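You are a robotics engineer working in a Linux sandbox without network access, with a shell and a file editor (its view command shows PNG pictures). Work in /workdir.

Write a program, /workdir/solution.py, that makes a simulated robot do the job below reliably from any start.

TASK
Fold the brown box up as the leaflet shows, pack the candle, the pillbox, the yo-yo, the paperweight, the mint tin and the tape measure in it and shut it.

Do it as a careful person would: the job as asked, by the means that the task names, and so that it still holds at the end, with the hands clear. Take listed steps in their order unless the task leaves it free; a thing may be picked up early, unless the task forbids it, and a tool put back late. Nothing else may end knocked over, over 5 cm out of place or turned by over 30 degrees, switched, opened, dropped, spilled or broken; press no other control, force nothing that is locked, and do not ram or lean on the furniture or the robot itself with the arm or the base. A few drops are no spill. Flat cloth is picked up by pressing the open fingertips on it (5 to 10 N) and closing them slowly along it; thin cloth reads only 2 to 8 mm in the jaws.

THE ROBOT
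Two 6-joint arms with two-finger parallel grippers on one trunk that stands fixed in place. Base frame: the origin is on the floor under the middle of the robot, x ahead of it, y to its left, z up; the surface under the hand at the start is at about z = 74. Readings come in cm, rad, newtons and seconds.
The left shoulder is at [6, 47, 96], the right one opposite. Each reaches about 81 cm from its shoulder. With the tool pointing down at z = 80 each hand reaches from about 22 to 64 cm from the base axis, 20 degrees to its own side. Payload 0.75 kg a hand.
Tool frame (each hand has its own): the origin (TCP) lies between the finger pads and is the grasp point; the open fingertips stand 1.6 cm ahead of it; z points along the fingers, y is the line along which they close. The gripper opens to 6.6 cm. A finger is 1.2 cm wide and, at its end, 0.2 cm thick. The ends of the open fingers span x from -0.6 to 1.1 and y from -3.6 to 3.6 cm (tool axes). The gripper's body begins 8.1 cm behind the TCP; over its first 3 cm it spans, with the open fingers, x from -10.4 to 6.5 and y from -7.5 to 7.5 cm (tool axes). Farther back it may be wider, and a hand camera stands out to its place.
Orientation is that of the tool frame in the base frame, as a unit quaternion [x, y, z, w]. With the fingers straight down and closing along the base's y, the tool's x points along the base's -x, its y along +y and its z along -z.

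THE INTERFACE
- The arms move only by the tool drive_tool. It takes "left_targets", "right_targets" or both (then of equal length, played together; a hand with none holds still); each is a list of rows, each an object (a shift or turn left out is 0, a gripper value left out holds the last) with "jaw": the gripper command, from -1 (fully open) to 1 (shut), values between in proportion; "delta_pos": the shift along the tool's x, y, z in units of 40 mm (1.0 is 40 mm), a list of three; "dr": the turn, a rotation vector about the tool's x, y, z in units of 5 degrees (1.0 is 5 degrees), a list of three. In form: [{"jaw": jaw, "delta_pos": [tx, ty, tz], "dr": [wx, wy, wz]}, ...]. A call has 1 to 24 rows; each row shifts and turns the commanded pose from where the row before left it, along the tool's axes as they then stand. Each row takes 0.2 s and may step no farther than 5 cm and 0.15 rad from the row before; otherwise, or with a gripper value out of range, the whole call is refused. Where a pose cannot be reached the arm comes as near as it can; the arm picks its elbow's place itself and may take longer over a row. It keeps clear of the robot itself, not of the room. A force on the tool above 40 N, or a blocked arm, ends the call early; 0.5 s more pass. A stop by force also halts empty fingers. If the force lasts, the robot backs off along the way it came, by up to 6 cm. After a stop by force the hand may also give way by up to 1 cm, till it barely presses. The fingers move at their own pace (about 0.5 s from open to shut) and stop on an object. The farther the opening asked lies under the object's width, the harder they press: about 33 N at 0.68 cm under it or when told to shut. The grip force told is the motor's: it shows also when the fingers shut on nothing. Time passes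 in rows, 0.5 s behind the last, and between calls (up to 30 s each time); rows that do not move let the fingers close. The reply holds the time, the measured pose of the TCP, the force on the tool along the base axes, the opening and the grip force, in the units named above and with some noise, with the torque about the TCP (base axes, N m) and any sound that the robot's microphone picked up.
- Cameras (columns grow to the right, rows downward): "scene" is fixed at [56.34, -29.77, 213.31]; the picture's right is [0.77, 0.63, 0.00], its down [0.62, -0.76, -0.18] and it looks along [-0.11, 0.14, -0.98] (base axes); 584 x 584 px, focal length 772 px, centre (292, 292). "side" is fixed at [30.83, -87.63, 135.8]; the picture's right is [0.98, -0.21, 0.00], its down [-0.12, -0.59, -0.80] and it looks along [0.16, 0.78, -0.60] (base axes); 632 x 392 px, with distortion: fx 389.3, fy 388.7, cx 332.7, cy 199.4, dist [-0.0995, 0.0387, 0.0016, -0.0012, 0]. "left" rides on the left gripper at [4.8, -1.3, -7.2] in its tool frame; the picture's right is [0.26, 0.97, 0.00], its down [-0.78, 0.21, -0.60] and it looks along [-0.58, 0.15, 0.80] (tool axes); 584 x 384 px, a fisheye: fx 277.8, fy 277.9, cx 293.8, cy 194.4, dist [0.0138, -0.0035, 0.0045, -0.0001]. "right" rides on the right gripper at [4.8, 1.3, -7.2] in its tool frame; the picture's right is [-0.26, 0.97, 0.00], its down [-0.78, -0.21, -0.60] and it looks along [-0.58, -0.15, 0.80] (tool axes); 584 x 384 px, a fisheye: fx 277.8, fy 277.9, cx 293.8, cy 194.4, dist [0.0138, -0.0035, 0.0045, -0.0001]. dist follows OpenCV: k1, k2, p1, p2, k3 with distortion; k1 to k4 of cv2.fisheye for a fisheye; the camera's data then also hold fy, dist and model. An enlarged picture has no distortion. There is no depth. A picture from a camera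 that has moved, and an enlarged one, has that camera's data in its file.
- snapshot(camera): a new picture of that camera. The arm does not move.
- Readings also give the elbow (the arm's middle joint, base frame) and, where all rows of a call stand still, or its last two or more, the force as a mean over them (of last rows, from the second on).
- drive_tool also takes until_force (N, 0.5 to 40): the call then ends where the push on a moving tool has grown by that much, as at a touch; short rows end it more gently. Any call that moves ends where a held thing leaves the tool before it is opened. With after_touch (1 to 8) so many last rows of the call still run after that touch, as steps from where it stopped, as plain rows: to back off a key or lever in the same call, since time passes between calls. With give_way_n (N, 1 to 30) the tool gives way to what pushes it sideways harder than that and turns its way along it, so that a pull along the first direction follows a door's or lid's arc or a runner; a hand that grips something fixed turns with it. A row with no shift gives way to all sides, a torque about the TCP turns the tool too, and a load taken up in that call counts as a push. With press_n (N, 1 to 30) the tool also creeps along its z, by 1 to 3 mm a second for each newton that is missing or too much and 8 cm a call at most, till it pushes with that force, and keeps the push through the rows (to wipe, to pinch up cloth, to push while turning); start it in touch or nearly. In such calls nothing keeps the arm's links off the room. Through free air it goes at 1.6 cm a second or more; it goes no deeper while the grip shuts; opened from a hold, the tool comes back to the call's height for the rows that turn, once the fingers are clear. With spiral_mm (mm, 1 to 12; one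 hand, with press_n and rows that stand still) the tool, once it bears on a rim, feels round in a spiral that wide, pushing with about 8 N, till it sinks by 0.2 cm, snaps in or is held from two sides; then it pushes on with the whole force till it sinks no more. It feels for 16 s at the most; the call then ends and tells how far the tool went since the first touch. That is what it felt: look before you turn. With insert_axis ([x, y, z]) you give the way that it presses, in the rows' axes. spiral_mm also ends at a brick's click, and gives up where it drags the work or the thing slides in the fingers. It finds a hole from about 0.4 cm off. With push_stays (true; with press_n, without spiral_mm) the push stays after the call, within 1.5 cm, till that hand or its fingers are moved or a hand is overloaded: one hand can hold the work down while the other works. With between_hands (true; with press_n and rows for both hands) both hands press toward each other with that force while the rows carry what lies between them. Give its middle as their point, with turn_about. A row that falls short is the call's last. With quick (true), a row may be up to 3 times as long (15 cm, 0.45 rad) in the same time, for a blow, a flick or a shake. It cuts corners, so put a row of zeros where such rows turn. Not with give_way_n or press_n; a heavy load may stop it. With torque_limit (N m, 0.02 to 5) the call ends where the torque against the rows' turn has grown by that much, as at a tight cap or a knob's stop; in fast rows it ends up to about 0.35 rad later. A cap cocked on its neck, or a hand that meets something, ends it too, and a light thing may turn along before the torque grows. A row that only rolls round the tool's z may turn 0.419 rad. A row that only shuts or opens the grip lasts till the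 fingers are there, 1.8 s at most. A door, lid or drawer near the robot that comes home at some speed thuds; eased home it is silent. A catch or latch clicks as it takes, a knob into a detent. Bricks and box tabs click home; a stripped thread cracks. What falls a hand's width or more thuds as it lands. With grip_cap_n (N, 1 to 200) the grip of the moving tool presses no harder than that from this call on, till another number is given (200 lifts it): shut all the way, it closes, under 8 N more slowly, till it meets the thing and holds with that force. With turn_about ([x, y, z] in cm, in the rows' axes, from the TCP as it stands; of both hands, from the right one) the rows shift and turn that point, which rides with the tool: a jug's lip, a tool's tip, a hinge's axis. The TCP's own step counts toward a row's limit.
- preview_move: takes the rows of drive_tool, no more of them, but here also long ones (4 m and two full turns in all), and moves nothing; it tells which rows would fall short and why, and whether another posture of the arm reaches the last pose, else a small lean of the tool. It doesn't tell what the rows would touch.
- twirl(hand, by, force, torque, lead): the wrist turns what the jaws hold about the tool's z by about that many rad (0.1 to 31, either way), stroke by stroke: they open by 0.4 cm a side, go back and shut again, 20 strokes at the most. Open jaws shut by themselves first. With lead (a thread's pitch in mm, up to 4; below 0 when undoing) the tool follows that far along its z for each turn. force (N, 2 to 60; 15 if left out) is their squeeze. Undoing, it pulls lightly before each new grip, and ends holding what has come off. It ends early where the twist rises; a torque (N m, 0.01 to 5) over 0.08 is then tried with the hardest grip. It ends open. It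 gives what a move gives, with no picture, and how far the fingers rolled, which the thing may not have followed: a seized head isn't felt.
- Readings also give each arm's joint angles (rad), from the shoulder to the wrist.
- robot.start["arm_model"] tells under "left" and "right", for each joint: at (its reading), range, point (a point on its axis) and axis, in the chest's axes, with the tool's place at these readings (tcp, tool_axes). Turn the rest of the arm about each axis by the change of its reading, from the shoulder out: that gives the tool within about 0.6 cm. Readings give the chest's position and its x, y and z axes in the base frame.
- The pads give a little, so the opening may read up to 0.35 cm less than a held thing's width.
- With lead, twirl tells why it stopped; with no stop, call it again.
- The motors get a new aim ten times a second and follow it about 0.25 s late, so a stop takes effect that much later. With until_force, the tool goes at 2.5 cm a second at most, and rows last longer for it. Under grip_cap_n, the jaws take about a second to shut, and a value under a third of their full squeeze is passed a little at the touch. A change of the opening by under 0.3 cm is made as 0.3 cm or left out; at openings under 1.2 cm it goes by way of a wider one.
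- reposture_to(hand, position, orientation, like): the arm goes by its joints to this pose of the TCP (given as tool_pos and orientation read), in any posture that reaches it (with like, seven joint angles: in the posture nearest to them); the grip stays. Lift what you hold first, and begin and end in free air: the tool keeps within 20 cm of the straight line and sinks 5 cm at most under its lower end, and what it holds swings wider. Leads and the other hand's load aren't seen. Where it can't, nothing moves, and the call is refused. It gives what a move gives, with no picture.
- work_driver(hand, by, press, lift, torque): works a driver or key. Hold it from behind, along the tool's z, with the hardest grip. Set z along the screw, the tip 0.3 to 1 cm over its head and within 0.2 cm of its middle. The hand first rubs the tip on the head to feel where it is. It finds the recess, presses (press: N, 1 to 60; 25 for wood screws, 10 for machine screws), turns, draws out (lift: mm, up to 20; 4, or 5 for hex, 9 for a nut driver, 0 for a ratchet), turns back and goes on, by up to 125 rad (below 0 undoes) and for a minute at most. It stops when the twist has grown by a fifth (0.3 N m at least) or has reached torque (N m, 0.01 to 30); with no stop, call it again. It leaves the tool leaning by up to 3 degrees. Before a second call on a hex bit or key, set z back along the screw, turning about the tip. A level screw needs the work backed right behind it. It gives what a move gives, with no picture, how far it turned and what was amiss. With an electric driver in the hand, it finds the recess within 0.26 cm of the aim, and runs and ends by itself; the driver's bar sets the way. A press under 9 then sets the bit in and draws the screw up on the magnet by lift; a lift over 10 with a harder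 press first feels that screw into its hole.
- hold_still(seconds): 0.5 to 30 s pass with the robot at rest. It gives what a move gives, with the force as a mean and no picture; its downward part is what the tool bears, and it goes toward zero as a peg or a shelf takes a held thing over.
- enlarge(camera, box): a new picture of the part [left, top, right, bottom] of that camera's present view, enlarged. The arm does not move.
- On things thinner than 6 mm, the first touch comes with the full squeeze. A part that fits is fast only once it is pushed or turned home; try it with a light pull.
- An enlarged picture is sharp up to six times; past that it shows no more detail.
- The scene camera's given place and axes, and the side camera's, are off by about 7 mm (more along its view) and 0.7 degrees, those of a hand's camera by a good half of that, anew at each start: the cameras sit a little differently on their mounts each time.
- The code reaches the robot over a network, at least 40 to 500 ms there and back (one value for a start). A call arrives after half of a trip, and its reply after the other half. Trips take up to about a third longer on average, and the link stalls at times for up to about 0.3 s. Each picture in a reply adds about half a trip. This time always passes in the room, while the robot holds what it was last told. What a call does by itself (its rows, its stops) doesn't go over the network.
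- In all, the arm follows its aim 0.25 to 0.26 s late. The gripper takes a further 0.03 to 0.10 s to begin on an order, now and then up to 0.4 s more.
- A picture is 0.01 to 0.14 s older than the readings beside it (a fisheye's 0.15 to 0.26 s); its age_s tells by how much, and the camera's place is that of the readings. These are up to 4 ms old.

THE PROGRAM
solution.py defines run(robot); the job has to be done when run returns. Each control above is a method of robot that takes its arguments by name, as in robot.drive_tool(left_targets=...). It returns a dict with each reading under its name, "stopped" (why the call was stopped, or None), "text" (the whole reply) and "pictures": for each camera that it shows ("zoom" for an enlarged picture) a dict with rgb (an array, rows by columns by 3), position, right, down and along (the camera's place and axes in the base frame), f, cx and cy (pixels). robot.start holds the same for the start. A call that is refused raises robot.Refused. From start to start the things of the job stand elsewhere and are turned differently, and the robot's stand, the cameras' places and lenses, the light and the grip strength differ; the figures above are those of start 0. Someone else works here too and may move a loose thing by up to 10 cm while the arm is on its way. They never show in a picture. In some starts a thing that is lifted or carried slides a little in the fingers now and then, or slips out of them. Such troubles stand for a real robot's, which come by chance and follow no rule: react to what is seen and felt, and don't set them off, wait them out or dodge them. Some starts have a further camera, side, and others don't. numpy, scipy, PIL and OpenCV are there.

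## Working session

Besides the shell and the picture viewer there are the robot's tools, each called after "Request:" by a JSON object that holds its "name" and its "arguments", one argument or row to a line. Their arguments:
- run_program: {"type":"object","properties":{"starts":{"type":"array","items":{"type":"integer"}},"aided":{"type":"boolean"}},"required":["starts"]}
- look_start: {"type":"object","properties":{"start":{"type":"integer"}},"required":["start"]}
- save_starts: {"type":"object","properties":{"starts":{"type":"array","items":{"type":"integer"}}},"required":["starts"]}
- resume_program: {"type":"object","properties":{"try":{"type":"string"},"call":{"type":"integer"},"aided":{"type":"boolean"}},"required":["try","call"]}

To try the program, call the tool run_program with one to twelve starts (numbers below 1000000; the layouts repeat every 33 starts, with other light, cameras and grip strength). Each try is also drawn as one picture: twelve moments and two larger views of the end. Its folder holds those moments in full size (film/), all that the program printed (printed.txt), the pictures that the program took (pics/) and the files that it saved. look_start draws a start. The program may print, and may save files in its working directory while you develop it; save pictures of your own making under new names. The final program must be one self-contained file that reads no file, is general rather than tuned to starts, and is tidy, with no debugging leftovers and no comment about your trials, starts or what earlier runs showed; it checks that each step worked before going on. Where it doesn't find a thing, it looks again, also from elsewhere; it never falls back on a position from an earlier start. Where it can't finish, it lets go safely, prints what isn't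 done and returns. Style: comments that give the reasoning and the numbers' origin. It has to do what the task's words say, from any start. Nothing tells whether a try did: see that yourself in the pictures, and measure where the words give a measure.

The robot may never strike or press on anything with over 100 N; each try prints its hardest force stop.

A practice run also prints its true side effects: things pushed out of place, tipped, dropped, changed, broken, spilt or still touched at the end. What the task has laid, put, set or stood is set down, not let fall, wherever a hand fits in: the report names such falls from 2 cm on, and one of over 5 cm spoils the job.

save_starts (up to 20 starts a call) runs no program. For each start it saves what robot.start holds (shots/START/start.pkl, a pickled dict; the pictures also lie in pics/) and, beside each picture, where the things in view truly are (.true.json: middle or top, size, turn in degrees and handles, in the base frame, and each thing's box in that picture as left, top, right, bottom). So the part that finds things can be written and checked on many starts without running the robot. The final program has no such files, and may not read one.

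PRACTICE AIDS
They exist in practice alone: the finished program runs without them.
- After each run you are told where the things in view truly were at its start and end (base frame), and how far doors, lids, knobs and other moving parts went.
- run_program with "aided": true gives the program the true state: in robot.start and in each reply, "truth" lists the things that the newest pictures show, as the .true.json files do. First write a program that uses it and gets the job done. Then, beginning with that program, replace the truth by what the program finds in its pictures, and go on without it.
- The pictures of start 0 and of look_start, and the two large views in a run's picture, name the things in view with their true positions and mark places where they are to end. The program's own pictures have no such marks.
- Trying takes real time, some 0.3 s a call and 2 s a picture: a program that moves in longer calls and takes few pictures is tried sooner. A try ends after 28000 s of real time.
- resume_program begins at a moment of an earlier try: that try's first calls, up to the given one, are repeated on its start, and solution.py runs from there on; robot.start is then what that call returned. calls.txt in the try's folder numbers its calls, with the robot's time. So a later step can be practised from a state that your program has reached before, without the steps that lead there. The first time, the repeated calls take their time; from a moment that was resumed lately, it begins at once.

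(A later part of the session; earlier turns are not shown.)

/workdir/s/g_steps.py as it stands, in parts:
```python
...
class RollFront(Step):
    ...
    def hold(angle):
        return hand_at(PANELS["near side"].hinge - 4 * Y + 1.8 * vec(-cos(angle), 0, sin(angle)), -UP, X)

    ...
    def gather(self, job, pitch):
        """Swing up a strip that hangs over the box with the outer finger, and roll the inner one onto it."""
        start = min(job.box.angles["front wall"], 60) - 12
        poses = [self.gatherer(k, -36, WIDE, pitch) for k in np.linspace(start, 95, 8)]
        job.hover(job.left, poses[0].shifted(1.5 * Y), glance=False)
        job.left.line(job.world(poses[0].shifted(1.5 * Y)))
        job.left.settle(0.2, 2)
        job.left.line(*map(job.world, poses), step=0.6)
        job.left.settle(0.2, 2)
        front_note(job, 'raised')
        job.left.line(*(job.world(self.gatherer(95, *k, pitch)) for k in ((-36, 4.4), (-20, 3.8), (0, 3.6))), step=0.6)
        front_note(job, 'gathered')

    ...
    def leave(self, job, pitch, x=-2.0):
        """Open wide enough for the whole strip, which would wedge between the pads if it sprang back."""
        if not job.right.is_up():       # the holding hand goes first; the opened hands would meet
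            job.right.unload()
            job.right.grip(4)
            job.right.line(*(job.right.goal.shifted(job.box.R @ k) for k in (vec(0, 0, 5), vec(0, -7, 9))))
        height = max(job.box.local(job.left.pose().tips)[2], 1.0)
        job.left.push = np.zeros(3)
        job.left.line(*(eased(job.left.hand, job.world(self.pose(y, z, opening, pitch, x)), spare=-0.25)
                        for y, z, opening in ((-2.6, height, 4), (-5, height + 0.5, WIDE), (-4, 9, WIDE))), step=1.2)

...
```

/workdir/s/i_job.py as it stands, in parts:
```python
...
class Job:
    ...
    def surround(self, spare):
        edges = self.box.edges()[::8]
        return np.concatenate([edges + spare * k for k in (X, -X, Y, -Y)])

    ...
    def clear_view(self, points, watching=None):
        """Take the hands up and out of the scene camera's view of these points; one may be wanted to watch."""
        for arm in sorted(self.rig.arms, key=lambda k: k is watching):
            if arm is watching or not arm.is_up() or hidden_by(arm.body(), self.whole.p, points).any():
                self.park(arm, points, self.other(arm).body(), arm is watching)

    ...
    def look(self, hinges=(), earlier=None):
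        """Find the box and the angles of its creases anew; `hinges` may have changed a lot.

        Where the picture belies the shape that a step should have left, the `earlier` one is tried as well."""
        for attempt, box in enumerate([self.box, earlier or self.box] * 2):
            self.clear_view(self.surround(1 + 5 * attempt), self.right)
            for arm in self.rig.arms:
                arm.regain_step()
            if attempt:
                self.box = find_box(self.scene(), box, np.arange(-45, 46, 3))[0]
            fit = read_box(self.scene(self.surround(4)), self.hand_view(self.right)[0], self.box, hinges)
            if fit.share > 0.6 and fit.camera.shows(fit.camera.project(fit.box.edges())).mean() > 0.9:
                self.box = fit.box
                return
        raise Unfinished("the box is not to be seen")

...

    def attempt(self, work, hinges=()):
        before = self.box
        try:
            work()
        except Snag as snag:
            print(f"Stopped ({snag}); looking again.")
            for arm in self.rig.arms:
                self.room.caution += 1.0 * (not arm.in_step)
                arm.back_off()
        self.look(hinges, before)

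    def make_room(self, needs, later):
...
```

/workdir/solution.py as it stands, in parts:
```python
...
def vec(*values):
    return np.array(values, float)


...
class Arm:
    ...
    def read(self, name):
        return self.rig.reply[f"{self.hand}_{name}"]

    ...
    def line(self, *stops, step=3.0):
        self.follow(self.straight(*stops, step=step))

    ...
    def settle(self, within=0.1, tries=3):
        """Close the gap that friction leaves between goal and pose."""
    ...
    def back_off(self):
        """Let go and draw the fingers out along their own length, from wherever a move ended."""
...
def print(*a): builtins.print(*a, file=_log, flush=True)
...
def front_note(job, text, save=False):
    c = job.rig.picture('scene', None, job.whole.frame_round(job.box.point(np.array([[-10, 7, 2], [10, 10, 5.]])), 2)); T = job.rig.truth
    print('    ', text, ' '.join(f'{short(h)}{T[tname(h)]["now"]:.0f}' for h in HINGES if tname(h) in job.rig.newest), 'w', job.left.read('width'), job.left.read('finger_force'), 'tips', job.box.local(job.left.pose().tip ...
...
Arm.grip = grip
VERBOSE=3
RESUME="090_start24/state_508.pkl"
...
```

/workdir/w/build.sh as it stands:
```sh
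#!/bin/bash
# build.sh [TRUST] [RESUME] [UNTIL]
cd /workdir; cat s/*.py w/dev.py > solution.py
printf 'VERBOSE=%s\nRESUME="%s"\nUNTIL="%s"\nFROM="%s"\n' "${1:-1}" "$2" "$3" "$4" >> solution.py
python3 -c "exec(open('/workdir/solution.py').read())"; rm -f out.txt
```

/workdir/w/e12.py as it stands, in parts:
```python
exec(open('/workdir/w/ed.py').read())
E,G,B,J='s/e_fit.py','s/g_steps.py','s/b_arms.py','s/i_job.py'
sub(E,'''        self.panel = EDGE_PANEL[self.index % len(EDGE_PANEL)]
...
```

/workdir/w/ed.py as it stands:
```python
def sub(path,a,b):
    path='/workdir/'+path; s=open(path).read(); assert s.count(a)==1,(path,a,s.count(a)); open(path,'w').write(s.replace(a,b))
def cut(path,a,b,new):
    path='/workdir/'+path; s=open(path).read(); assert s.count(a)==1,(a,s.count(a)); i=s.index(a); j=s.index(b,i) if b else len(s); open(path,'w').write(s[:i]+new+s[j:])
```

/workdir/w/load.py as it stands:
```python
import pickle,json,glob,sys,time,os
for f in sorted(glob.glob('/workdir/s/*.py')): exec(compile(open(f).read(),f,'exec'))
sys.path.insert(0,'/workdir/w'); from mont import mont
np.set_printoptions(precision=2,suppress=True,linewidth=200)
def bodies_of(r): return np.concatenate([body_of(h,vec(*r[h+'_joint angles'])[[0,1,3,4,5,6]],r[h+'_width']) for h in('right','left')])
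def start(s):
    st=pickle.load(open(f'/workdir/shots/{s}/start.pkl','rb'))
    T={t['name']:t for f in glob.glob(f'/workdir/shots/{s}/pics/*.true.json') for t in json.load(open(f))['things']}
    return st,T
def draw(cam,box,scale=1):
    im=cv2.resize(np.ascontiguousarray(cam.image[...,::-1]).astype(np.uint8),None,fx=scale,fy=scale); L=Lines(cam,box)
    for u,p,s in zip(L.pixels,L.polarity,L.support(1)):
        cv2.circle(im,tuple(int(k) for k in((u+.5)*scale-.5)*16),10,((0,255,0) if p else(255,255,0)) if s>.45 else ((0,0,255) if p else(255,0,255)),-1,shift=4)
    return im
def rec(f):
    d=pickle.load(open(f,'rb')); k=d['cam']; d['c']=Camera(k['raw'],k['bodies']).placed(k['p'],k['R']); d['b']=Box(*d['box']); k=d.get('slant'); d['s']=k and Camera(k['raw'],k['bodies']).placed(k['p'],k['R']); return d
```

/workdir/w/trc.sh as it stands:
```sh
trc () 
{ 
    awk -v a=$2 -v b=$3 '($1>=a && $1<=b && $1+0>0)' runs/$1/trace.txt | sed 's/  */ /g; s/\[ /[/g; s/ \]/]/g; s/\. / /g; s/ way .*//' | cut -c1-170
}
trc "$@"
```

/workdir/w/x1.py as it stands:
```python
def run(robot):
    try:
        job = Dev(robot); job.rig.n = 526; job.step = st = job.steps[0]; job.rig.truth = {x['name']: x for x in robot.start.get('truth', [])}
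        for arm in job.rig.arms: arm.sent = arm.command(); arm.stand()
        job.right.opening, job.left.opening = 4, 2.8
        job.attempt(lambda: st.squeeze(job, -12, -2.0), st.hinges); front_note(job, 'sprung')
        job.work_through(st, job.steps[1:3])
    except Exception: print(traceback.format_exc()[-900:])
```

```bash
cd /workdir; sed -n '/sprung/,$p' runs/095_start24/out.txt | cut -c1-150; w/trc.sh 095_start24 562 600 | cut -c1-100
```

```text
     sprung T56 B0 L-0 K0 fbe63 fw0 nbe62 nw1 w 6.6 0.0 tips [-13.86  34.54  17.59] box [ 0.28 -0.08  0.1 ]
STEP 554 rolling the inner wall into its slots
   way l -12 0.5
     raised F79 T51 I50 B0 ffe91 ns90 nfe89 nbe62 w 6.6 0.0 tips [-1.26  6.38  5.71] box [ 0.59 -0.27  0.1 ]
     gathered F86 T61 I59 B0 ffe89 ns90 nfe89 nbe62 w 3.62 0.2 tips [-1.88  6.72  4.07] box [ 0.59 -0.37  0.1 ]
     thru -2.9,2.2 F86 T75 I68 B0 ffe89 ns90 nfe89 nbe62 w 3.48 0.9 tips [-2.91  6.86  2.12] box [ 0.48 -0.17  0.1 ]
     thru -2.5,1.8 F88 T81 I72 B0 ffe89 ns90 nfe90 nbe62 w 2.85 0.9 tips [-2.75  7.06  1.74] box [ 0.59 -0.27  0.1 ]
     thru -2.4,0.6 F88 T82 I76 B-0 ffe89 ns88 nfe89 nbe62 w 2.73 1.5 tips [-2.83  7.23  0.61] box [ 0.58 -0.07  0.2 ]
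     thru -0.8,0.6 F90 T71 I109 B1 ffe90 ns89 nfe90 nbe62 w 0.85 23.9 tips [-2.89  7.73  0.89] box [ 0.59 -0.37  0.3 ]
     grip F90 T74 I106 B1 ffe90 ns88 nfe90 nbe62 w 0.85 24.1 tips [-2.93  7.7   1.03] box [ 0.69 -0.26  0.4 ]
    589 ['right hand out of reach, approached as far as the arm can: row 2 (row 2: the arm would meet the other arm; short by 1.3 cm and 0.0 rad)']
Stopped (the right hand fell short); looking again.
    592 ['right hand out of reach, approached as far as the arm can: row 2 (row 2: the arm would meet the other arm; short by 1.5 cm and 0.0 rad)']
    593 ['right hand out of reach, approached as far as the arm can: row 1 (row 1: the arm would meet the other arm; short by 2.3 cm and 0.0 rad)']
   STOP 597 row 3 (left hand): the force on the tool passed its limit a
   STOP 598 row 5 (left hand): the force on the tool passed its limit a
^^^^^^^^^^^^^^^^^^^^^^^^^^^^^^^^^^^^^^^^
  File "solution.py", line 2531, in clear_view
    self.park(arm, points, self.other(arm).body(), arm is watching)
    ~~~~~~~~~^^^^^^^^^^^^^^^^^^^^^^^^^^^^^^^^^^^^^^^^^^^^^^^^^^^^^^
  File "solution.py", line 2525, in park
    arm.travel(place, self.headroom())
    ~~~~~~~~~~^^^^^^^^^^^^^^^^^^^^^^^^
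  File "solution.py", line 422, in travel
    self.follow(rise + across + drop + [pose], quick=True)
    ~~~~~~~~~~~^^^^^^^^^^^^^^^^^^^^^^^^^^^^^^^^^^^^^^^^^^^
  File "solution.py", line 351, in follow
    row = self.send(stations[first:first + 24], quick)
  File "solution.py", line 2764, in send
    try: return _send(self, rows, quick)
                ~~~~~^^^^^^^^^^^^^^^^^^^
  File "solution.py", line 388, in send
    raise Snag(re.split(r"[;(]", trouble.split(": ", 1)[-1])[0].strip())
<run_path>.Snag: the force on the tool passed its limit at 40 N

562 972 r 1 [-10.15 -4 1.95] e [-0.02 0.11 -0.01] F [-6 -8 9.] p4 w0.0/0.2 f23.5 r [-0.1 0.1 0.2] bo
563 977 l 20 Q [-2 10.62 11.47] e [-0.31 0.19 -0.56] F [-8 10 3.] p0 w6.6/6.6 f0.1 r [0.4 0.2 -0.3] 
564 978 l 1 Q [-2 10.62 11.47] e [-0.26 0.1 -0.54] F [-8 9 3.] p0 w6.6/6.6 f0.1 r [0.3 0.2 -0.2] box
565 980 l 3 [-2 10.62 4.47] e [-0.18 0.07 -0.42] F [2 -2 4.] p0 w6.6/6.6 f0.0 r [0 -0.1 0.5] box [0.
566 980 l 1 [-2 10.62 4.47] e [-0.21 0.01 -0.28] F [-1 -1 -6.] p0 w6.6/6.6 f0.1 r [0.4 0.4 -0.] box 
567 981 l 1 [-2 10.62 4.47] e [0.03 0.12 -0.08] F [2 -2 -8.] p0 w6.6/6.6 f0.1 r [0.3 0.5 0.1] box [0
568 984 l 11 [-2 5.97 5.79] e [0.78 0.68 -0.06] F [-9 16 4.] p0 w6.6/6.6 f0.1 r [0.5 0.4 0.7] box [0
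569 985 l 1 [-2 5.97 5.79] e [0.82 0.5 -0.01] F [-5 12 3.] p0 w6.6/6.6 f0.4 r [0.4 0.2 1.1] box [0.6
570 986 l 1 [-2 5.97 5.79] e [0.74 0.42 -0.08] F [14 -10 -8.] p0 w6.6/6.6 f0.0 r [0.6 -0.2 1.3] box 
572 991 l 20 [-2 6.84 4.04] e [0.14 -0.02 0.21] F [-10 22 3.] p0 w3.6/3.62 f0.3 r [0.3 0.3 0.9] box 
573 992 l 4 [-2 6.84 3.85] e [0.12 -0.12 0.22] F [-10 25 3.] p0 w3.6/3.62 f0.2 r [0.1 0.2 0.9] box [
575 994 l 4 [-2 7.45 2.45] e [-0.91 -0.59 -0.34] F [-11 21 2.] p3 w3.4/3.48 f0.9 r [0.4 0.6 0.5] box
577 996 l 1 [-2 7.55 2.05] e [-0.75 -0.49 -0.32] F [1 -0 3.] p3 w2.8/2.85 f0.9 r [0.5 0.6 0.6] box [
579 997 r 2 [-10.15 -4 1.95] e [0.2 0.1 -0.] F [-5 -6 4.] p0 w0.0/0.2 f23.8 r [-0.2 0 -0.2] box [0.6
580 999 r 2 [-10.15 -4 1.95] e [0.19 0.11 -0.02] F [-0 -0 5.] p0 w4.0/4.0 f0.0 r [-0.1 0.1 0.4] box 
581 1000 l 4 [-2 7.65 0.85] e [-0.83 -0.42 -0.24] F [-11 21 4.] p3 w2.8/2.73 f1.5 r [0.4 0.5 0.3] bo
583 1004 l 8 [-2 8.33 0.85] e [-0.89 -0.61 0.03] F [15 -28 -7.] p0 w0.3/0.85 f23.9 r [0.3 0.4 0.2] b
585 1007 l 12 [-2 8.33 0.85] e [-0.94 -0.64 0.21] F [-11 21 2.] p0 w0.3/0.85 f23.8 r [-0 0.3 0.1] bo
586 1008 l 2 [-2 8.33 0.85] e [-0.93 -0.63 0.18] F [-11 20 3.] p0 w0.0/0.85 f24.1 r [0 0.4 0.1] box 
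588 1010 r 2 [-10.15 -3.39 1.95] e [0.2 0.05 -0.09] F [0 -1 3.] p0 w4.0/4.0 f0.0 r [-0.2 0.2 0.4] bo
589 1011 r 5 [-10.15 -10.39 10.95] e [0.08 6.86 -5.35] F [0 0 -7.] p0 w4.0/4.0 f0.1 r [-0.4 0.3 0.1]
590 1012 r 2 [-10.07 -3.53 5.9] e [0.24 0.38 -0.41] F [-2 -1 3.] p0 w4.0/4.0 f0.0 r [1.1 -0.6 0.] bo
591 1013 r 2 [-10.07 -3.53 5.9] e [0.27 0.31 -0.49] F [-3 -5 2.] p0 w5.5/5.5 f0.0 r [0.9 -0.7 0.1] b
592 1014 r 2 [-10.05 -3.51 8.9] e [-0.08 -0.16 -3.29] F [1 1 -8.] p0 w5.5/5.5 f0.1 r [-0.4 0.3 0.1] 
593 1015 r 3 [-10.05 -3.51 15.9] e [-0.06 -0.14 -10.26] F [1 1 -6.] p0 w5.5/5.5 f0.0 r [-0.4 0.3 0.1
594 1016 l 2 [-2.91 8.29 1.32] e [-0.04 0.05 -0.3] F [14 -26 -7.] p0 w0.0/0.85 f24.6 r [0.1 0.1 0.] 
595 1018 l 2 [-2.91 8.29 1.32] e [-0.03 0.05 -0.27] F [10 -19 -8.] p0 w2.4/2.35 f0.0 r [0.1 0 0.] bo
596 1019 l 2 [-3.51 8.28 4.26] e [-0.08 0.05 -0.51] F [12 -23 -6.] p0 w2.4/2.35 f0.1 r [0.2 0.1 -0.1
597 1020 l 3 [-3.51 8.28 11.26] e [-0.52 1.55 -5.29] F [2 -3 -0.] p0 w2.4/2.35 f0.1 r [4.5 2.4 0.3] 
598 1022 l 20 Q [-5.59 20.82 16.71] e [1.01 -10.11 -10.67] F [-8 14 -2.] p0 w6.6/6.6 f0.0 r [17.7 -4
```

```bash
cd /workdir; python3 - <<'E'
exec(open('/workdir/w/ed.py').read())
p='s/g_steps.py'
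sub(p,'''        job.left.line(*map(job.world, poses), step=0.6)
        job.left.settle(0.2, 2)
        front_note(job, 'raised')
''','''        job.left.push = job.box.R @ vec(0, -3, 0)
        job.left.line(*map(job.world, poses), step=0.6)
        front_note(job, 'raised')
''')
sub(p,'PANELS["near side"].hinge - 4 * Y +','PANELS["near side"].hinge - 5 * Y +')
sub(p,'for k in (vec(0, 0, 5), vec(0, -7, 9))))','for k in (vec(0, -1, 5), vec(0, -6, 9))))')
p='s/i_job.py'
sub(p,'''            self.clear_view(self.surround(1 + 5 * attempt), self.right)
            for arm''','''            if not self.guarded(lambda: self.clear_view(self.surround(1 + 5 * attempt), self.right)):
                continue
            for arm''')
sub(p,'''    def attempt(self, work, hinges=()):
        before = self.box
        try:
            work()
        except Snag as snag:
            print(f"Stopped ({snag}); looking again.")
            for arm in self.rig.arms:
                self.room.caution += 1.0 * (not arm.in_step)
                arm.back_off()
        self.look(hinges, before)
''','''    def guarded(self, work):
        """Returns whether the work ran through; if a move ends early, both hands let go and back off."""
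        try:
            work()
            return True
        except Snag as snag:
            print(f"Stopped ({snag}); looking again.")
            for arm in self.rig.arms:
                self.room.caution += 1.0 * (not arm.in_step)
                arm.back_off()
            return False

    def attempt(self, work, hinges=()):
        before = self.box
        self.guarded(work)
        self.look(hinges, before)
''')
E
w/build.sh 3 "090_start24/state_508.pkl" "none" ""; cat w/x1.py | sed 's/        job.work_through(st, job.steps\[1:3\])/        job.run()/' >> solution.py; sed -i 's/^VERBOSE=3/VERBOSE=1/' solution.py; tail -12 solution.py
```

```text
VERBOSE=1
RESUME="090_start24/state_508.pkl"
UNTIL="none"
FROM=""
def run(robot):
    try:
        job = Dev(robot); job.rig.n = 526; job.step = st = job.steps[0]; job.rig.truth = {x['name']: x for x in robot.start.get('truth', [])}
        for arm in job.rig.arms: arm.sent = arm.command(); arm.stand()
        job.right.opening, job.left.opening = 4, 2.8
        job.attempt(lambda: st.squeeze(job, -12, -2.0), st.hinges); front_note(job, 'sprung')
        job.run()
    except Exception: print(traceback.format_exc()[-900:])
```

Request:
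{"name": "save_starts", "arguments": {
  "starts": [20,21,22,23,24,25,26,27,28,29,30,31]
}}

```text
shots/20: start.pkl, pics/000_scene.true.json, pics/000_right.true.json, pics/000_left.true.json, pics/000_side.true.json
shots/21: start.pkl, pics/000_scene.true.json, pics/000_right.true.json, pics/000_left.true.json, pics/000_side.true.json
shots/22: start.pkl, pics/000_scene.true.json, pics/000_right.true.json, pics/000_left.true.json, pics/000_side.true.json
shots/23: start.pkl, pics/000_scene.true.json, pics/000_right.true.json, pics/000_left.true.json, pics/000_side.true.json
shots/24: start.pkl, pics/000_scene.true.json, pics/000_right.true.json, pics/000_left.true.json, pics/000_side.true.json
shots/25: start.pkl, pics/000_scene.true.json, pics/000_right.true.json, pics/000_left.true.json, pics/000_side.true.json
shots/26: start.pkl, pics/000_scene.true.json, pics/000_right.true.json, pics/000_left.true.json, pics/000_side.true.json
shots/27: start.pkl, pics/000_scene.true.json, pics/000_right.true.json, pics/000_left.true.json, pics/000_side.true.json
shots/28: start.pkl, pics/000_scene.true.json, pics/000_right.true.json, pics/000_left.true.json, pics/000_side.true.json
shots/29: start.pkl, pics/000_scene.true.json, pics/000_right.true.json, pics/000_left.true.json, pics/000_side.true.json
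shots/30: start.pkl, pics/000_scene.true.json, pics/000_right.true.json, pics/000_left.true.json, pics/000_side.true.json
shots/31: start.pkl, pics/000_scene.true.json, pics/000_right.true.json, pics/000_left.true.json, pics/000_side.true.json
```

Request:
{"name": "resume_program", "arguments": {
  "try": "090_start24",
  "call": 526,
  "aided": true
}}

```text
start 24: the program ran to its end; ended at 2238 s after 700 calls; force stops 0; side effects: none; picture: runs/097_start24/film.png
truly, at the start (base frame, cm): brown box middle [43.9, -7.4, 74.1], turned -171.0 degrees; candle middle [68.0, 20.6, 76.2], turned 90.0 degrees; brown box inside top [44.0, -7.6, 74.3], turned -171.0 degrees; pillbox middle [68.0, 29.6, 75.8], turned 90.0 degrees; yo-yo middle [59.0, 20.6, 76.2], turned 90.0 degrees; paperweight middle [59.0, 29.6, 75.9], turned 90.0 degrees; mint tin middle [50.0, 20.6, 75.7], turned 90.0 degrees; tape measure middle [50.3, 29.6, 75.7], turned 90.0 degrees; brown box right side middle [31.7, -9.5, 74.1], turned to 0.0 degrees (shut 90.0, open 0.0); brown box right front ear middle [29.9, 1.6, 74.1], turned to -0.0 degrees (shut 90.0, open 0.0); brown box front wall middle [42.2, 3.3, 74.1], turned to -0.0 degrees (shut 90.0, open 0.0); brown box right back ear middle [33.5, -20.2, 74.1], turned to 0.0 degrees (shut 90.0, open 0.0); brown box wall top middle [41.7, 5.9, 74.1], turned to -0.0 degrees (shut 90.0, open 0.0); brown box back wall middle [45.7, -18.2, 74.1], turned to -0.0 degrees (shut 90.0, open 0.0); brown box inner wall middle [41.3, 8.4, 74.1], turned to 0.0 degrees (shut 90.0, open 0.0); blue kit board middle [59.0, 25.1, 74.4], turned 90.0 degrees
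truly, at the end (base frame, cm): brown box middle [41.1, -9.2, 74.1], turned -176.0 degrees; candle middle [35.0, -12.8, 75.6], turned 77.0 degrees; brown box inside top [41.1, -9.4, 74.3], turned -176.0 degrees; pillbox middle [34.6, -6.7, 75.2], turned 78.0 degrees; yo-yo middle [40.9, -13.2, 75.6], turned -12.0 degrees; paperweight middle [40.0, -6.4, 75.3], turned 63.0 degrees; mint tin middle [47.0, -12.2, 75.1], turned 93.0 degrees; tape measure middle [46.8, -6.2, 75.2], turned 79.0 degrees; brown box right back ear middle [34.0, -18.0, 76.4], turned to 90.4 degrees (shut 90.0, open 0.0); brown box back wall middle [41.6, -18.0, 76.4], turned to 87.9 degrees (shut 90.0, open 0.0); brown box left back ear middle [49.2, -17.1, 76.4], turned to 90.3 degrees (shut 90.0, open 0.0); brown box lid middle [41.1, -9.9, 78.5], turned to 93.3 degrees (shut 90.0, open 0.0); brown box right lid wing middle [31.5, -10.2, 76.7], turned to 93.6 degrees (shut 90.0, open 0.0); brown box right side middle [30.9, -9.9, 76.4], turned to 89.3 degrees (shut 90.0, open 0.0); brown box wall top middle [40.6, -0.9, 78.7], turned to 80.6 degrees (shut 90.0, open 0.0); brown box left lid wing middle [50.6, -9.0, 76.7], turned to 94.6 degrees (shut 90.0, open 0.0)
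truly, parts that move: brown box right side turns from 90 (shut) to 0 (open) degrees: 0 at the start, 0 to 90 on the way, 89.3 at the end; brown box right front ear turns from 90 (shut) to 0 (open) degrees: -0 at the start, -0 to 90.8 on the way, 89.6 at the end; brown box front wall turns from 90 (shut) to 0 (open) degrees: -0 at the start, -0 to 90.5 on the way, 89.4 at the end; brown box right back ear turns from 90 (shut) to 0 (open) degrees: 0 at the start, 0 to 172 on the way, 90.4 at the end; brown box wall top turns from 90 (shut) to 0 (open) degrees: -0 at the start, -0 to 84 on the way, 80.6 at the end; brown box back wall turns from 90 (shut) to 0 (open) degrees: -0 at the start, -1.8 to 90.8 on the way, 87.9 at the end; brown box inner wall turns from 90 (shut) to 0 (open) degrees: 0 at the start, 0 to 108.2 on the way, 98.3 at the end; brown box left side turns from 90 (shut) to 0 (open) degrees: 90 at the start, 88.9 to 90 on the way, 89.3 at the end
```

```bash
cd /workdir; sed -n '/sprung/,$p' runs/096_start24/out.txt | cut -c1-170
```

```text
sed: can't read runs/096_start24/out.txt: No such file or directory
```

```bash
cd /workdir; sed -n '/sprung/,$p' runs/097_start24/out.txt | cut -c1-150; cat w/mock.py
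```

```text
     sprung T56 B-0 L0 K0 fbe63 fw0 nbe62 nw1 w 6.6 0.2 tips [-13.83  34.58  17.61] box [0.2  0.03 0.2 ]
STEP 547 rolling the inner wall into its slots
   way l -12 0.5
     raised F84 T51 I50 B0 ffe88 ns90 nfe89 nbe62 w 6.6 0.1 tips [-1.56  6.21  6.13] box [ 0.51 -0.16  0.1 ]
     gathered F84 T58 I57 B0 ffe89 ns90 nfe89 nbe62 w 3.52 0.9 tips [-1.36  6.71  4.54] box [ 0.73 -0.55  0.1 ]
   way l (10, -1) 1.1
    585 heard: click, click
  look 592 t1034 [ 42.  -11.2] -3 err [-0.2 -0.1 -0.6] F90 nbe59/62
STEP 592 folding the far wing
   way r (-1, -10, 45) 2.4
 H5.12
5.0/22
5.0/21
3.9/18
3.4/15
0.0/8
  look 615 t1077 [ 41.9 -11.2] -4 err [-0.3 -0.1 -0.5] fw6/13 nbe59/62
   way r (-1, -10) 2.6
  look 636 t1114 [ 39.9 -11. ] -7 err [-0.2 -0.1 -0.9] fw15/30 nbe59/62
   way r (-1, -10, 45) 2.9
 H4.55
4.2/26
2.5/16
  look 655 t1148 [ 40.4 -10.9] -10 err [-0.3 -0.1 -1. ] fw40/42 nbe59/62
   way r (-1, -10) 3.2
   STOP 671 row 2 (right hand): the held thing left the tool; the comma
  look 676 t1183 [ 38.5 -10.6] -12 err [-0.2 -0.1 -0.3] fbe59/63 fw84/86 nbe59/62
  carry to [ 43. -11.] -8.0
  look 689 t1213 [ 43.1 -10.8] -8 err [-0.2 -0.1 -0.5] nbe59/62
   way r (-1, -10) 3.2
  look 708 t1242 [ 43.1 -10.9] -9 err [-0.2 -0.2  0. ] fw96/95 nbe59/62
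STEP 708 folding the near wing
 H5.25
5.2/25
5.1/28
5.0/32
4.1/27
3.4/27
   STOP 728 row 2 (right hand): the held thing left the tool; the comma
  look 733 t1282 [ 44.  -10.7] -9 err [-0.2 -0.1 -0.8] nbe56/62 nw20/21
  look 754 t1314 [ 44.5 -10.7] -8 err [-0.2 -0.1 -0.4] nbe58/62 nw92/94
STEP 754 folding the tuck
 H4.65
4.6/24
4.5/25
4.5/26
3.4/25
3.4/28
   STOP 773 row 2 (right hand): the held thing left the tool; the comma
  look 778 t1352 [ 44.9 -10.3] -9 err [-0.2 -0.1 -0.7] K20/21
  look 797 t1382 [45.2 -8.4] -9 err [-0.1 -0.1 -0.8] K72/73
STEP 797 squaring the back ears
  carry to [ 41. -11.] 12.0
  look 809 t1407 [ 40.9 -11. ] 12 err [-0.3 -0.1 -0.3] 
   way l -22 1.8
  look 841 t1474 [ 41.  -11.3] 12 err [-0.3 -0.1 -0.5] fbe94/95 nbe88/96
STEP 841 raising the back wall
   way r near 5.2
   way l -22 1.5
  look 863 t1530 [ 41.2 -11.6] 11 err [-0.3 -0.1 -0.6] B30/30 nbe98/96
STEP 863 packing the candle, the pillbox, the yo-yo, the paperweight, the mint tin, the tape measure
  things cand pill yo-y pape mint tape
  move 865 candle left [68.1 20.6] -> [40.5  3.9] pitch 30 
     seen [ 0.12 -0.25] w 4.47
  look 887 t1575 [ 41.2 -11.6] 11 err [-0.3 -0.1 -0.6] K69/72
  things cand pill yo-y pape mint tape
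  move 889 candle right [39.9  4. ] -> [ 36.1 -15.7] pitch 10 packs
Stopped (the candle is not where it was); looking again.
  look 902 t1608 [ 41.2 -11.6] 11 err [-0.3 -0.1 -0.6] K69/72
  things cand pill yo-y pape mint tape
  move 903 candle right [39.9  4. ] -> [ 35.6 -15.8] pitch 10 packs
     seen [0.12 0.12] w 4.5
  look 926 t1650 [ 41.2 -11.6] 11 err [-0.3 -0.1 -0.6] K69/72
  things cand[-6.2 -3.2] pill yo-y pape mint tape
  move 927 pillbox left [68.1 29.6] -> [34.5  2. ] pitch 25 
     seen [ 0.12 -0.25] w 3.77
  look 950 t1695 [ 41.2 -11.6] 12 err [-0.3 -0.1 -0.5] K69/72
  things cand[-6.3 -3.2] pill yo-y pape mint tape
  move 952 pillbox right [33.7  2.3] -> [34.1 -9.9] pitch 0 packs
     seen [0.   0.12] w 3.77
  look 974 t1737 [ 41.2 -11.6] 12 err [-0.3 -0.1 -0.4] K69/72
  things cand[-6.3 -3.2] pill[-6.4  2.9] yo-y pape mint tape
  move 975 yo-yo left [59.1 20.6] -> [34.   1.6] pitch 15 
     seen [ 0.   -0.12] w 4.85
  look 993 t1777 [ 41.2 -11.6] 12 err [-0.3 -0.1 -0.5] K69/72
  things cand[-6.3 -3.2] pill[-6.4  2.9] yo-y pape mint tape
  move 995 yo-yo right [33.7  2.2] -> [ 41.3 -15.6] pitch 0 packs
     seen [0.12 0.12] w 4.85
  look 1017 t1820 [ 41.2 -11.6] 12 err [-0.3 -0.1 -0.4] K69/72
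  things cand[-6.3 -3.2] pill[-6.4  2.9] yo-y[-0.3 -3.9] pape mint tape
  move 1018 paperweight left [59.  29.6] -> [34.   2.2] pitch 0 
     seen [ 0.   -0.12] w 4.45
  look 1038 t1861 [ 41.2 -11.6] 12 err [-0.3 -0.1 -0.4] K69/72
  things cand[-6.3 -3.2] pill[-6.4  2.9] yo-y[-0.3 -3.9] pape mint tape
  move 1040 paperweight right [33.9  1.9] -> [40.  -8.9] pitch 0 packs
     seen [0.   0.12] w 4.45
  look 1062 t1905 [ 41.2 -11.6] 12 err [-0.3 -0.1 -0.4] K69/72
  things cand[-6.3 -3.2] pill[-6.4  2.9] yo-y[-0.3 -3.9] pape[-0.9  2.8] mint tape
  move 1063 mint tin left [49.9 20.6] -> [34.1  1.8] pitch 0 
     seen [0. 0.] w 4.12
  look 1085 t1947 [ 41.2 -11.6] 12 err [-0.3 -0.1 -0.4] K69/72
  things cand[-6.3 -3.2] pill[-6.4  2.9] yo-y[-0.3 -3.9] pape[-0.9  2.8] mint tape
  move 1087 mint tin right [33.9  2. ] -> [ 47.7 -13.6] pitch 0 packs
     seen [0.12 0.25] w 4.12
  look 1109 t1992 [ 41.2 -11.6] 12 err [-0.3 -0.1 -0.4] K69/72
  things cand[-6.3 -3.2] pill[-6.4  2.9] yo-y[-0.3 -3.9] pape[-0.9  2.8] mint[ 5.7 -3.3] tape
  move 1110 tape measure left [50.  29.7] -> [34.   1.8] pitch 0 
Stopped (the grip on the tape measure is amiss); looking again.
  look 1123 t2013 [ 41.2 -11.6] 12 err [-0.3 -0.1 -0.5] K69/72
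  things cand[-6.3 -3.2] pill[-6.4  2.9] yo-y[-0.4 -3.9] pape[-0.9  2.8] mint[ 5.7 -3.3] tape
  move 1126 tape measure left [49.4 29.7] -> [34.2  1.8] pitch 0 
     seen [-0.25  0.  ] w 4.83
  look 1146 t2058 [ 41.2 -11.6] 12 err [-0.3 -0.1 -0.4] K69/72
  things cand[-6.3 -3.2] pill[-6.4  2.9] yo-y[-0.3 -3.9] pape[-0.9  2.8] mint[ 5.7 -3.3] tape
  move 1148 tape measure right [34.3  1.9] -> [46.2 -7.9] pitch 0 packs
     seen [0.12 0.12] w 4.85
  look 1172 t2104 [ 41.2 -11.6] 12 err [-0.3 -0.1 -0.4] K69/72
  things cand[-6.3 -3.2] pill[-6.4  2.9] yo-y[-0.3 -3.9] pape[-0.9  2.8] mint[ 5.7 -3.3] tape[5.7 2.7]
  look 1175 t2104 [ 41.2 -11.6] 12 err [-0.3 -0.1 -0.5] K69/72
STEP 1175 shutting the lid
  carry to [41. -9.] 4.0
  look 1186 t2132 [40.8 -9.1] 3 err [-0.3 -0.1 -0.6] K69/72
     swung F90 T81 I98 B92 L59 K72 fbe95 nfe91 [0.3 0. ] tilt 0 err [0.3 0.1 0.2] [-0.2  8.2  5. ]
   way l (1, -4) 1.8
     taken T81 I98 B90 L70 K72 fbe95 nbe96 nw94 [0.3 0. ] tilt 0 err [-0.2 -0.1 -0.2] [-4.   7.6  9.3]
     nested F89 T81 I98 B85 L76 K93 nfe90 nbe90 [ 0.3 -0.1] tilt 0 err [-0.2 -0.1 -0.3] [-3.8  5.8  8.6]
     in F89 T81 I98 B87 L85 K97 nfe90 nbe89 [ 0.3 -0.2] tilt 0 err [-0.2 -0.1 -0.3] [-4.   6.1  6. ]
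     down F89 T81 I98 B87 L93 K87 nfe90 nbe90 [ 0.3 -0.1] tilt 0 err [-0.3 -0.1 -0.3] [-4.5  7.9  4.3]
     left off F89 T81 I98 B88 L93 K86 nfe90 nbe90 [ 0.3 -0.1] tilt 0 err [-0.3 -0.1 -0.3] [-4.5  8.1  7.1]
  look 1226 t2238 [40.9 -9.4] 3 err [-0.2 -0.2 -0.8] B88/88 fw90/95 nw90/94
exec(open('/workdir/w/load.py').read())
DEAD_BAND=DEAD_BAND*0; DEAD_BAND_PER_SAG=DEAD_BAND; SOFTNESS=SOFTNESS*0
class Robot:
    class Refused(Exception): pass
    def __init__(s,st):
        s.start=st; s.r=dict(st); s.t=0; s.n=0; s.worst={}; s.gaps={}; s.tag=''; s.room=None
    def drive_tool(s,quick=False,grip_cap_n=None,**k):
        (key,rows),=k.items(); h=key[:-8]; p,R=s.cmd[h]; assert 1<=len(rows)<=24
        for r in rows:
            d=vec(*r['delta_pos'])*4; w=np.radians(vec(*r['dr'])*5); m=3 if quick else 1; assert np.linalg.norm(d)<=5*m and np.linalg.norm(w)<=.15*m
            p=p+R@d; R=R@spin(w); e=ease(h,p,R); c=s.room.clearance(outline_of(p,R)).min() if s.room else 9
            o=s.worst.get(s.tag,(9,9)); s.worst[s.tag]=(min(o[0],e),min(o[1],c))
            oh='left' if h=='right' else 'right'; g=gap_between(body_of(h,inverse(h,p,R),(1-r['jaw'])*3.3),body_of(oh,inverse(oh,*s.cmd[oh]),s.r[oh+'_width'])); s.gaps[s.tag]=min(s.gaps.get(s.tag,9),g)
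        s.cmd[h]=(p,R); q=inverse(h,p,R); q=q+sag_of(h,q); p,R=forward(h,q)[:2]; s.t+=.2*len(rows)+.8; s.n+=1
        s.r.update({h+'_tool_pos':p,h+'_orientation':Rotation.from_matrix(R).as_quat(),h+'_joint angles':np.insert(q,2,0),h+'_width':max((1-r['jaw'])*3.3,5.3*(s.tag[:4]=='Fold' and r['jaw']==1 and grip_cap_n!=20)),h+'_ft_force':[0,0,35],'stopped':None,'text':'','time_s':s.t}); return s.r
    def hold_still(s,seconds): s.t+=seconds; return s.r
class Mock(Job):
    def note(s,t): pass
    def survey(s):
        t=s.T['brown box']; s.box=s.blank=Box((*t['centre'][:2],74),t['yaw']%360-180); s.overviews=[s.whole]; s.map_room(); s.rig.robot.room=s.room
    def calibrate(s,arm):
        ps=[eased(arm.hand,s.world(k),spare=1) for k in view_poses(arm.hand)]; ok=[p for p in ps if s.room.ease(arm.hand,p.p,p.R)>=0]; s.log.append(f'cal{len(ok)}'); s.rig.robot.tag='cal'
        for p in ok: s.travel(arm,p)
    def box_has_moved(s): return False
    def find_things(s):
        if not hasattr(s,'things'): s.things={k.name:Thing(k,vec(*s.T[k.name]['centre'][:2],74.9),s.T[k.name]['yaw']+90*(k.period==60)) for k in KINDS}
        s.things={n:(t._replace(foot=cell_of(s.box,t.kind),heading=s.box.yaw+90) if n in s.step.set_in else t) for n,t in s.things.items()}
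        return dict(s.things)
    def way(s,need):
        w=super().way(need); e=place_of(s.room,s.box).ease(need.hand,need.ways[w])[0]
        if e<0: s.log.append(f'[{s.rig.robot.tag} {e:.1f}]')
        return w
    def work_through(s,step,later):
        s.step=step; s.rig.robot.tag=type(step).__name__[:6]+''.join(w[0] for w in step.name.split()[-3:]); super().work_through(step,later)
    def look(s,hinges=(),earlier=None):
        s.clear_view(s.surround(1),s.right); A=s.box.angles; st=getattr(s,'step',None)
        if not hinges: return
        if isinstance(st,Fold): h=hinges[0]; A[h]=17 if A[h]<9 else 37 if A[h]<30 and st.bend_to>100 else st.wanted+6
        elif isinstance(st,Ear): A[hinges[1]]=65
        elif isinstance(st,RaiseFront): A.update({'front wall':41,'wall top':30})
        elif isinstance(st,RollFront): A.update(ROLLED); s.rig.clicks=2
        elif isinstance(st,BackEars): A.update({h:92 for h in hinges})
        elif isinstance(st,RaiseBack): A['back wall']=30
        elif isinstance(st,Shut): A.update({'back wall':90,'lid':90})
_c=Carry.run
def cr(self,job,place):
    job.log.append(f'{job.rig.robot.tag}>({place.origin[0]:.0f},{place.origin[1]:.0f},{place.yaw:.0f})'); t=job.rig.robot.tag; job.rig.robot.tag='carry'; _c(self,job,place); job.rig.robot.tag=t
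Carry.run=cr
def take(self,job,thing,move):
    a=job.arms[move.hand]; job.travel(a,move.pick.shifted(4.8*UP)); a.line(move.pick); a.line(move.raised,move.over,move.put); a.line(move.put.shifted(5*UP))
    R=move.put.R@move.pick.R.T; foot=move.put.p+R@(thing.foot-move.pick.p); old=job.things[thing.kind.name]; job.things[thing.kind.name]=Thing(old.kind,foot,old.heading+np.degrees(rotation_vector(R)[2]))
    job.log.append(f"{thing.kind.name[0]}{move.hand[0].upper()}{np.degrees(np.arccos(min(-move.pick.R[2,2],1))):.0f}"+('' if move.packs else f'({foot[0]:.0f},{foot[1]:.0f})'))
    if move.packs: self.set_in.add(thing.kind.name)
_pl=Transfer.plan
Pack.take=take; Pack.bring=lambda *a:None; Pack.tries=15
if __name__=='__main__':
  for n in map(int,sys.argv[1:]):
    st,T=start(n); r=Robot(st); j=Mock(r); j.T=T; r.cmd={a.hand:a.sent[:2] for a in j.rig.arms}; j.log=[]; t0=time.time(); j.run()
    print(n,f't{r.t:.0f} n{r.n} cpu{time.time()-t0:.0f}',' '.join(k for k in j.log if k!='cal8' and not re.match('[cpymt][LR]',k)),'maxpitch',max([int(re.match(r'..(\d+)',k)[1]) for k in j.log if re.match(r'[cpymt][LR]\d',k)],default=-1),'| BAD',' '.join(f'{k}:{a:.1f}/{b:.1f}' for k,(a,b) in r.worst.items() if a<-.8 or b<0 and k[:4]!='Pack'),'| GAP',' '.join(f'{k}:{g:.1f}' for k,g in r.gaps.items() if g<0))
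```

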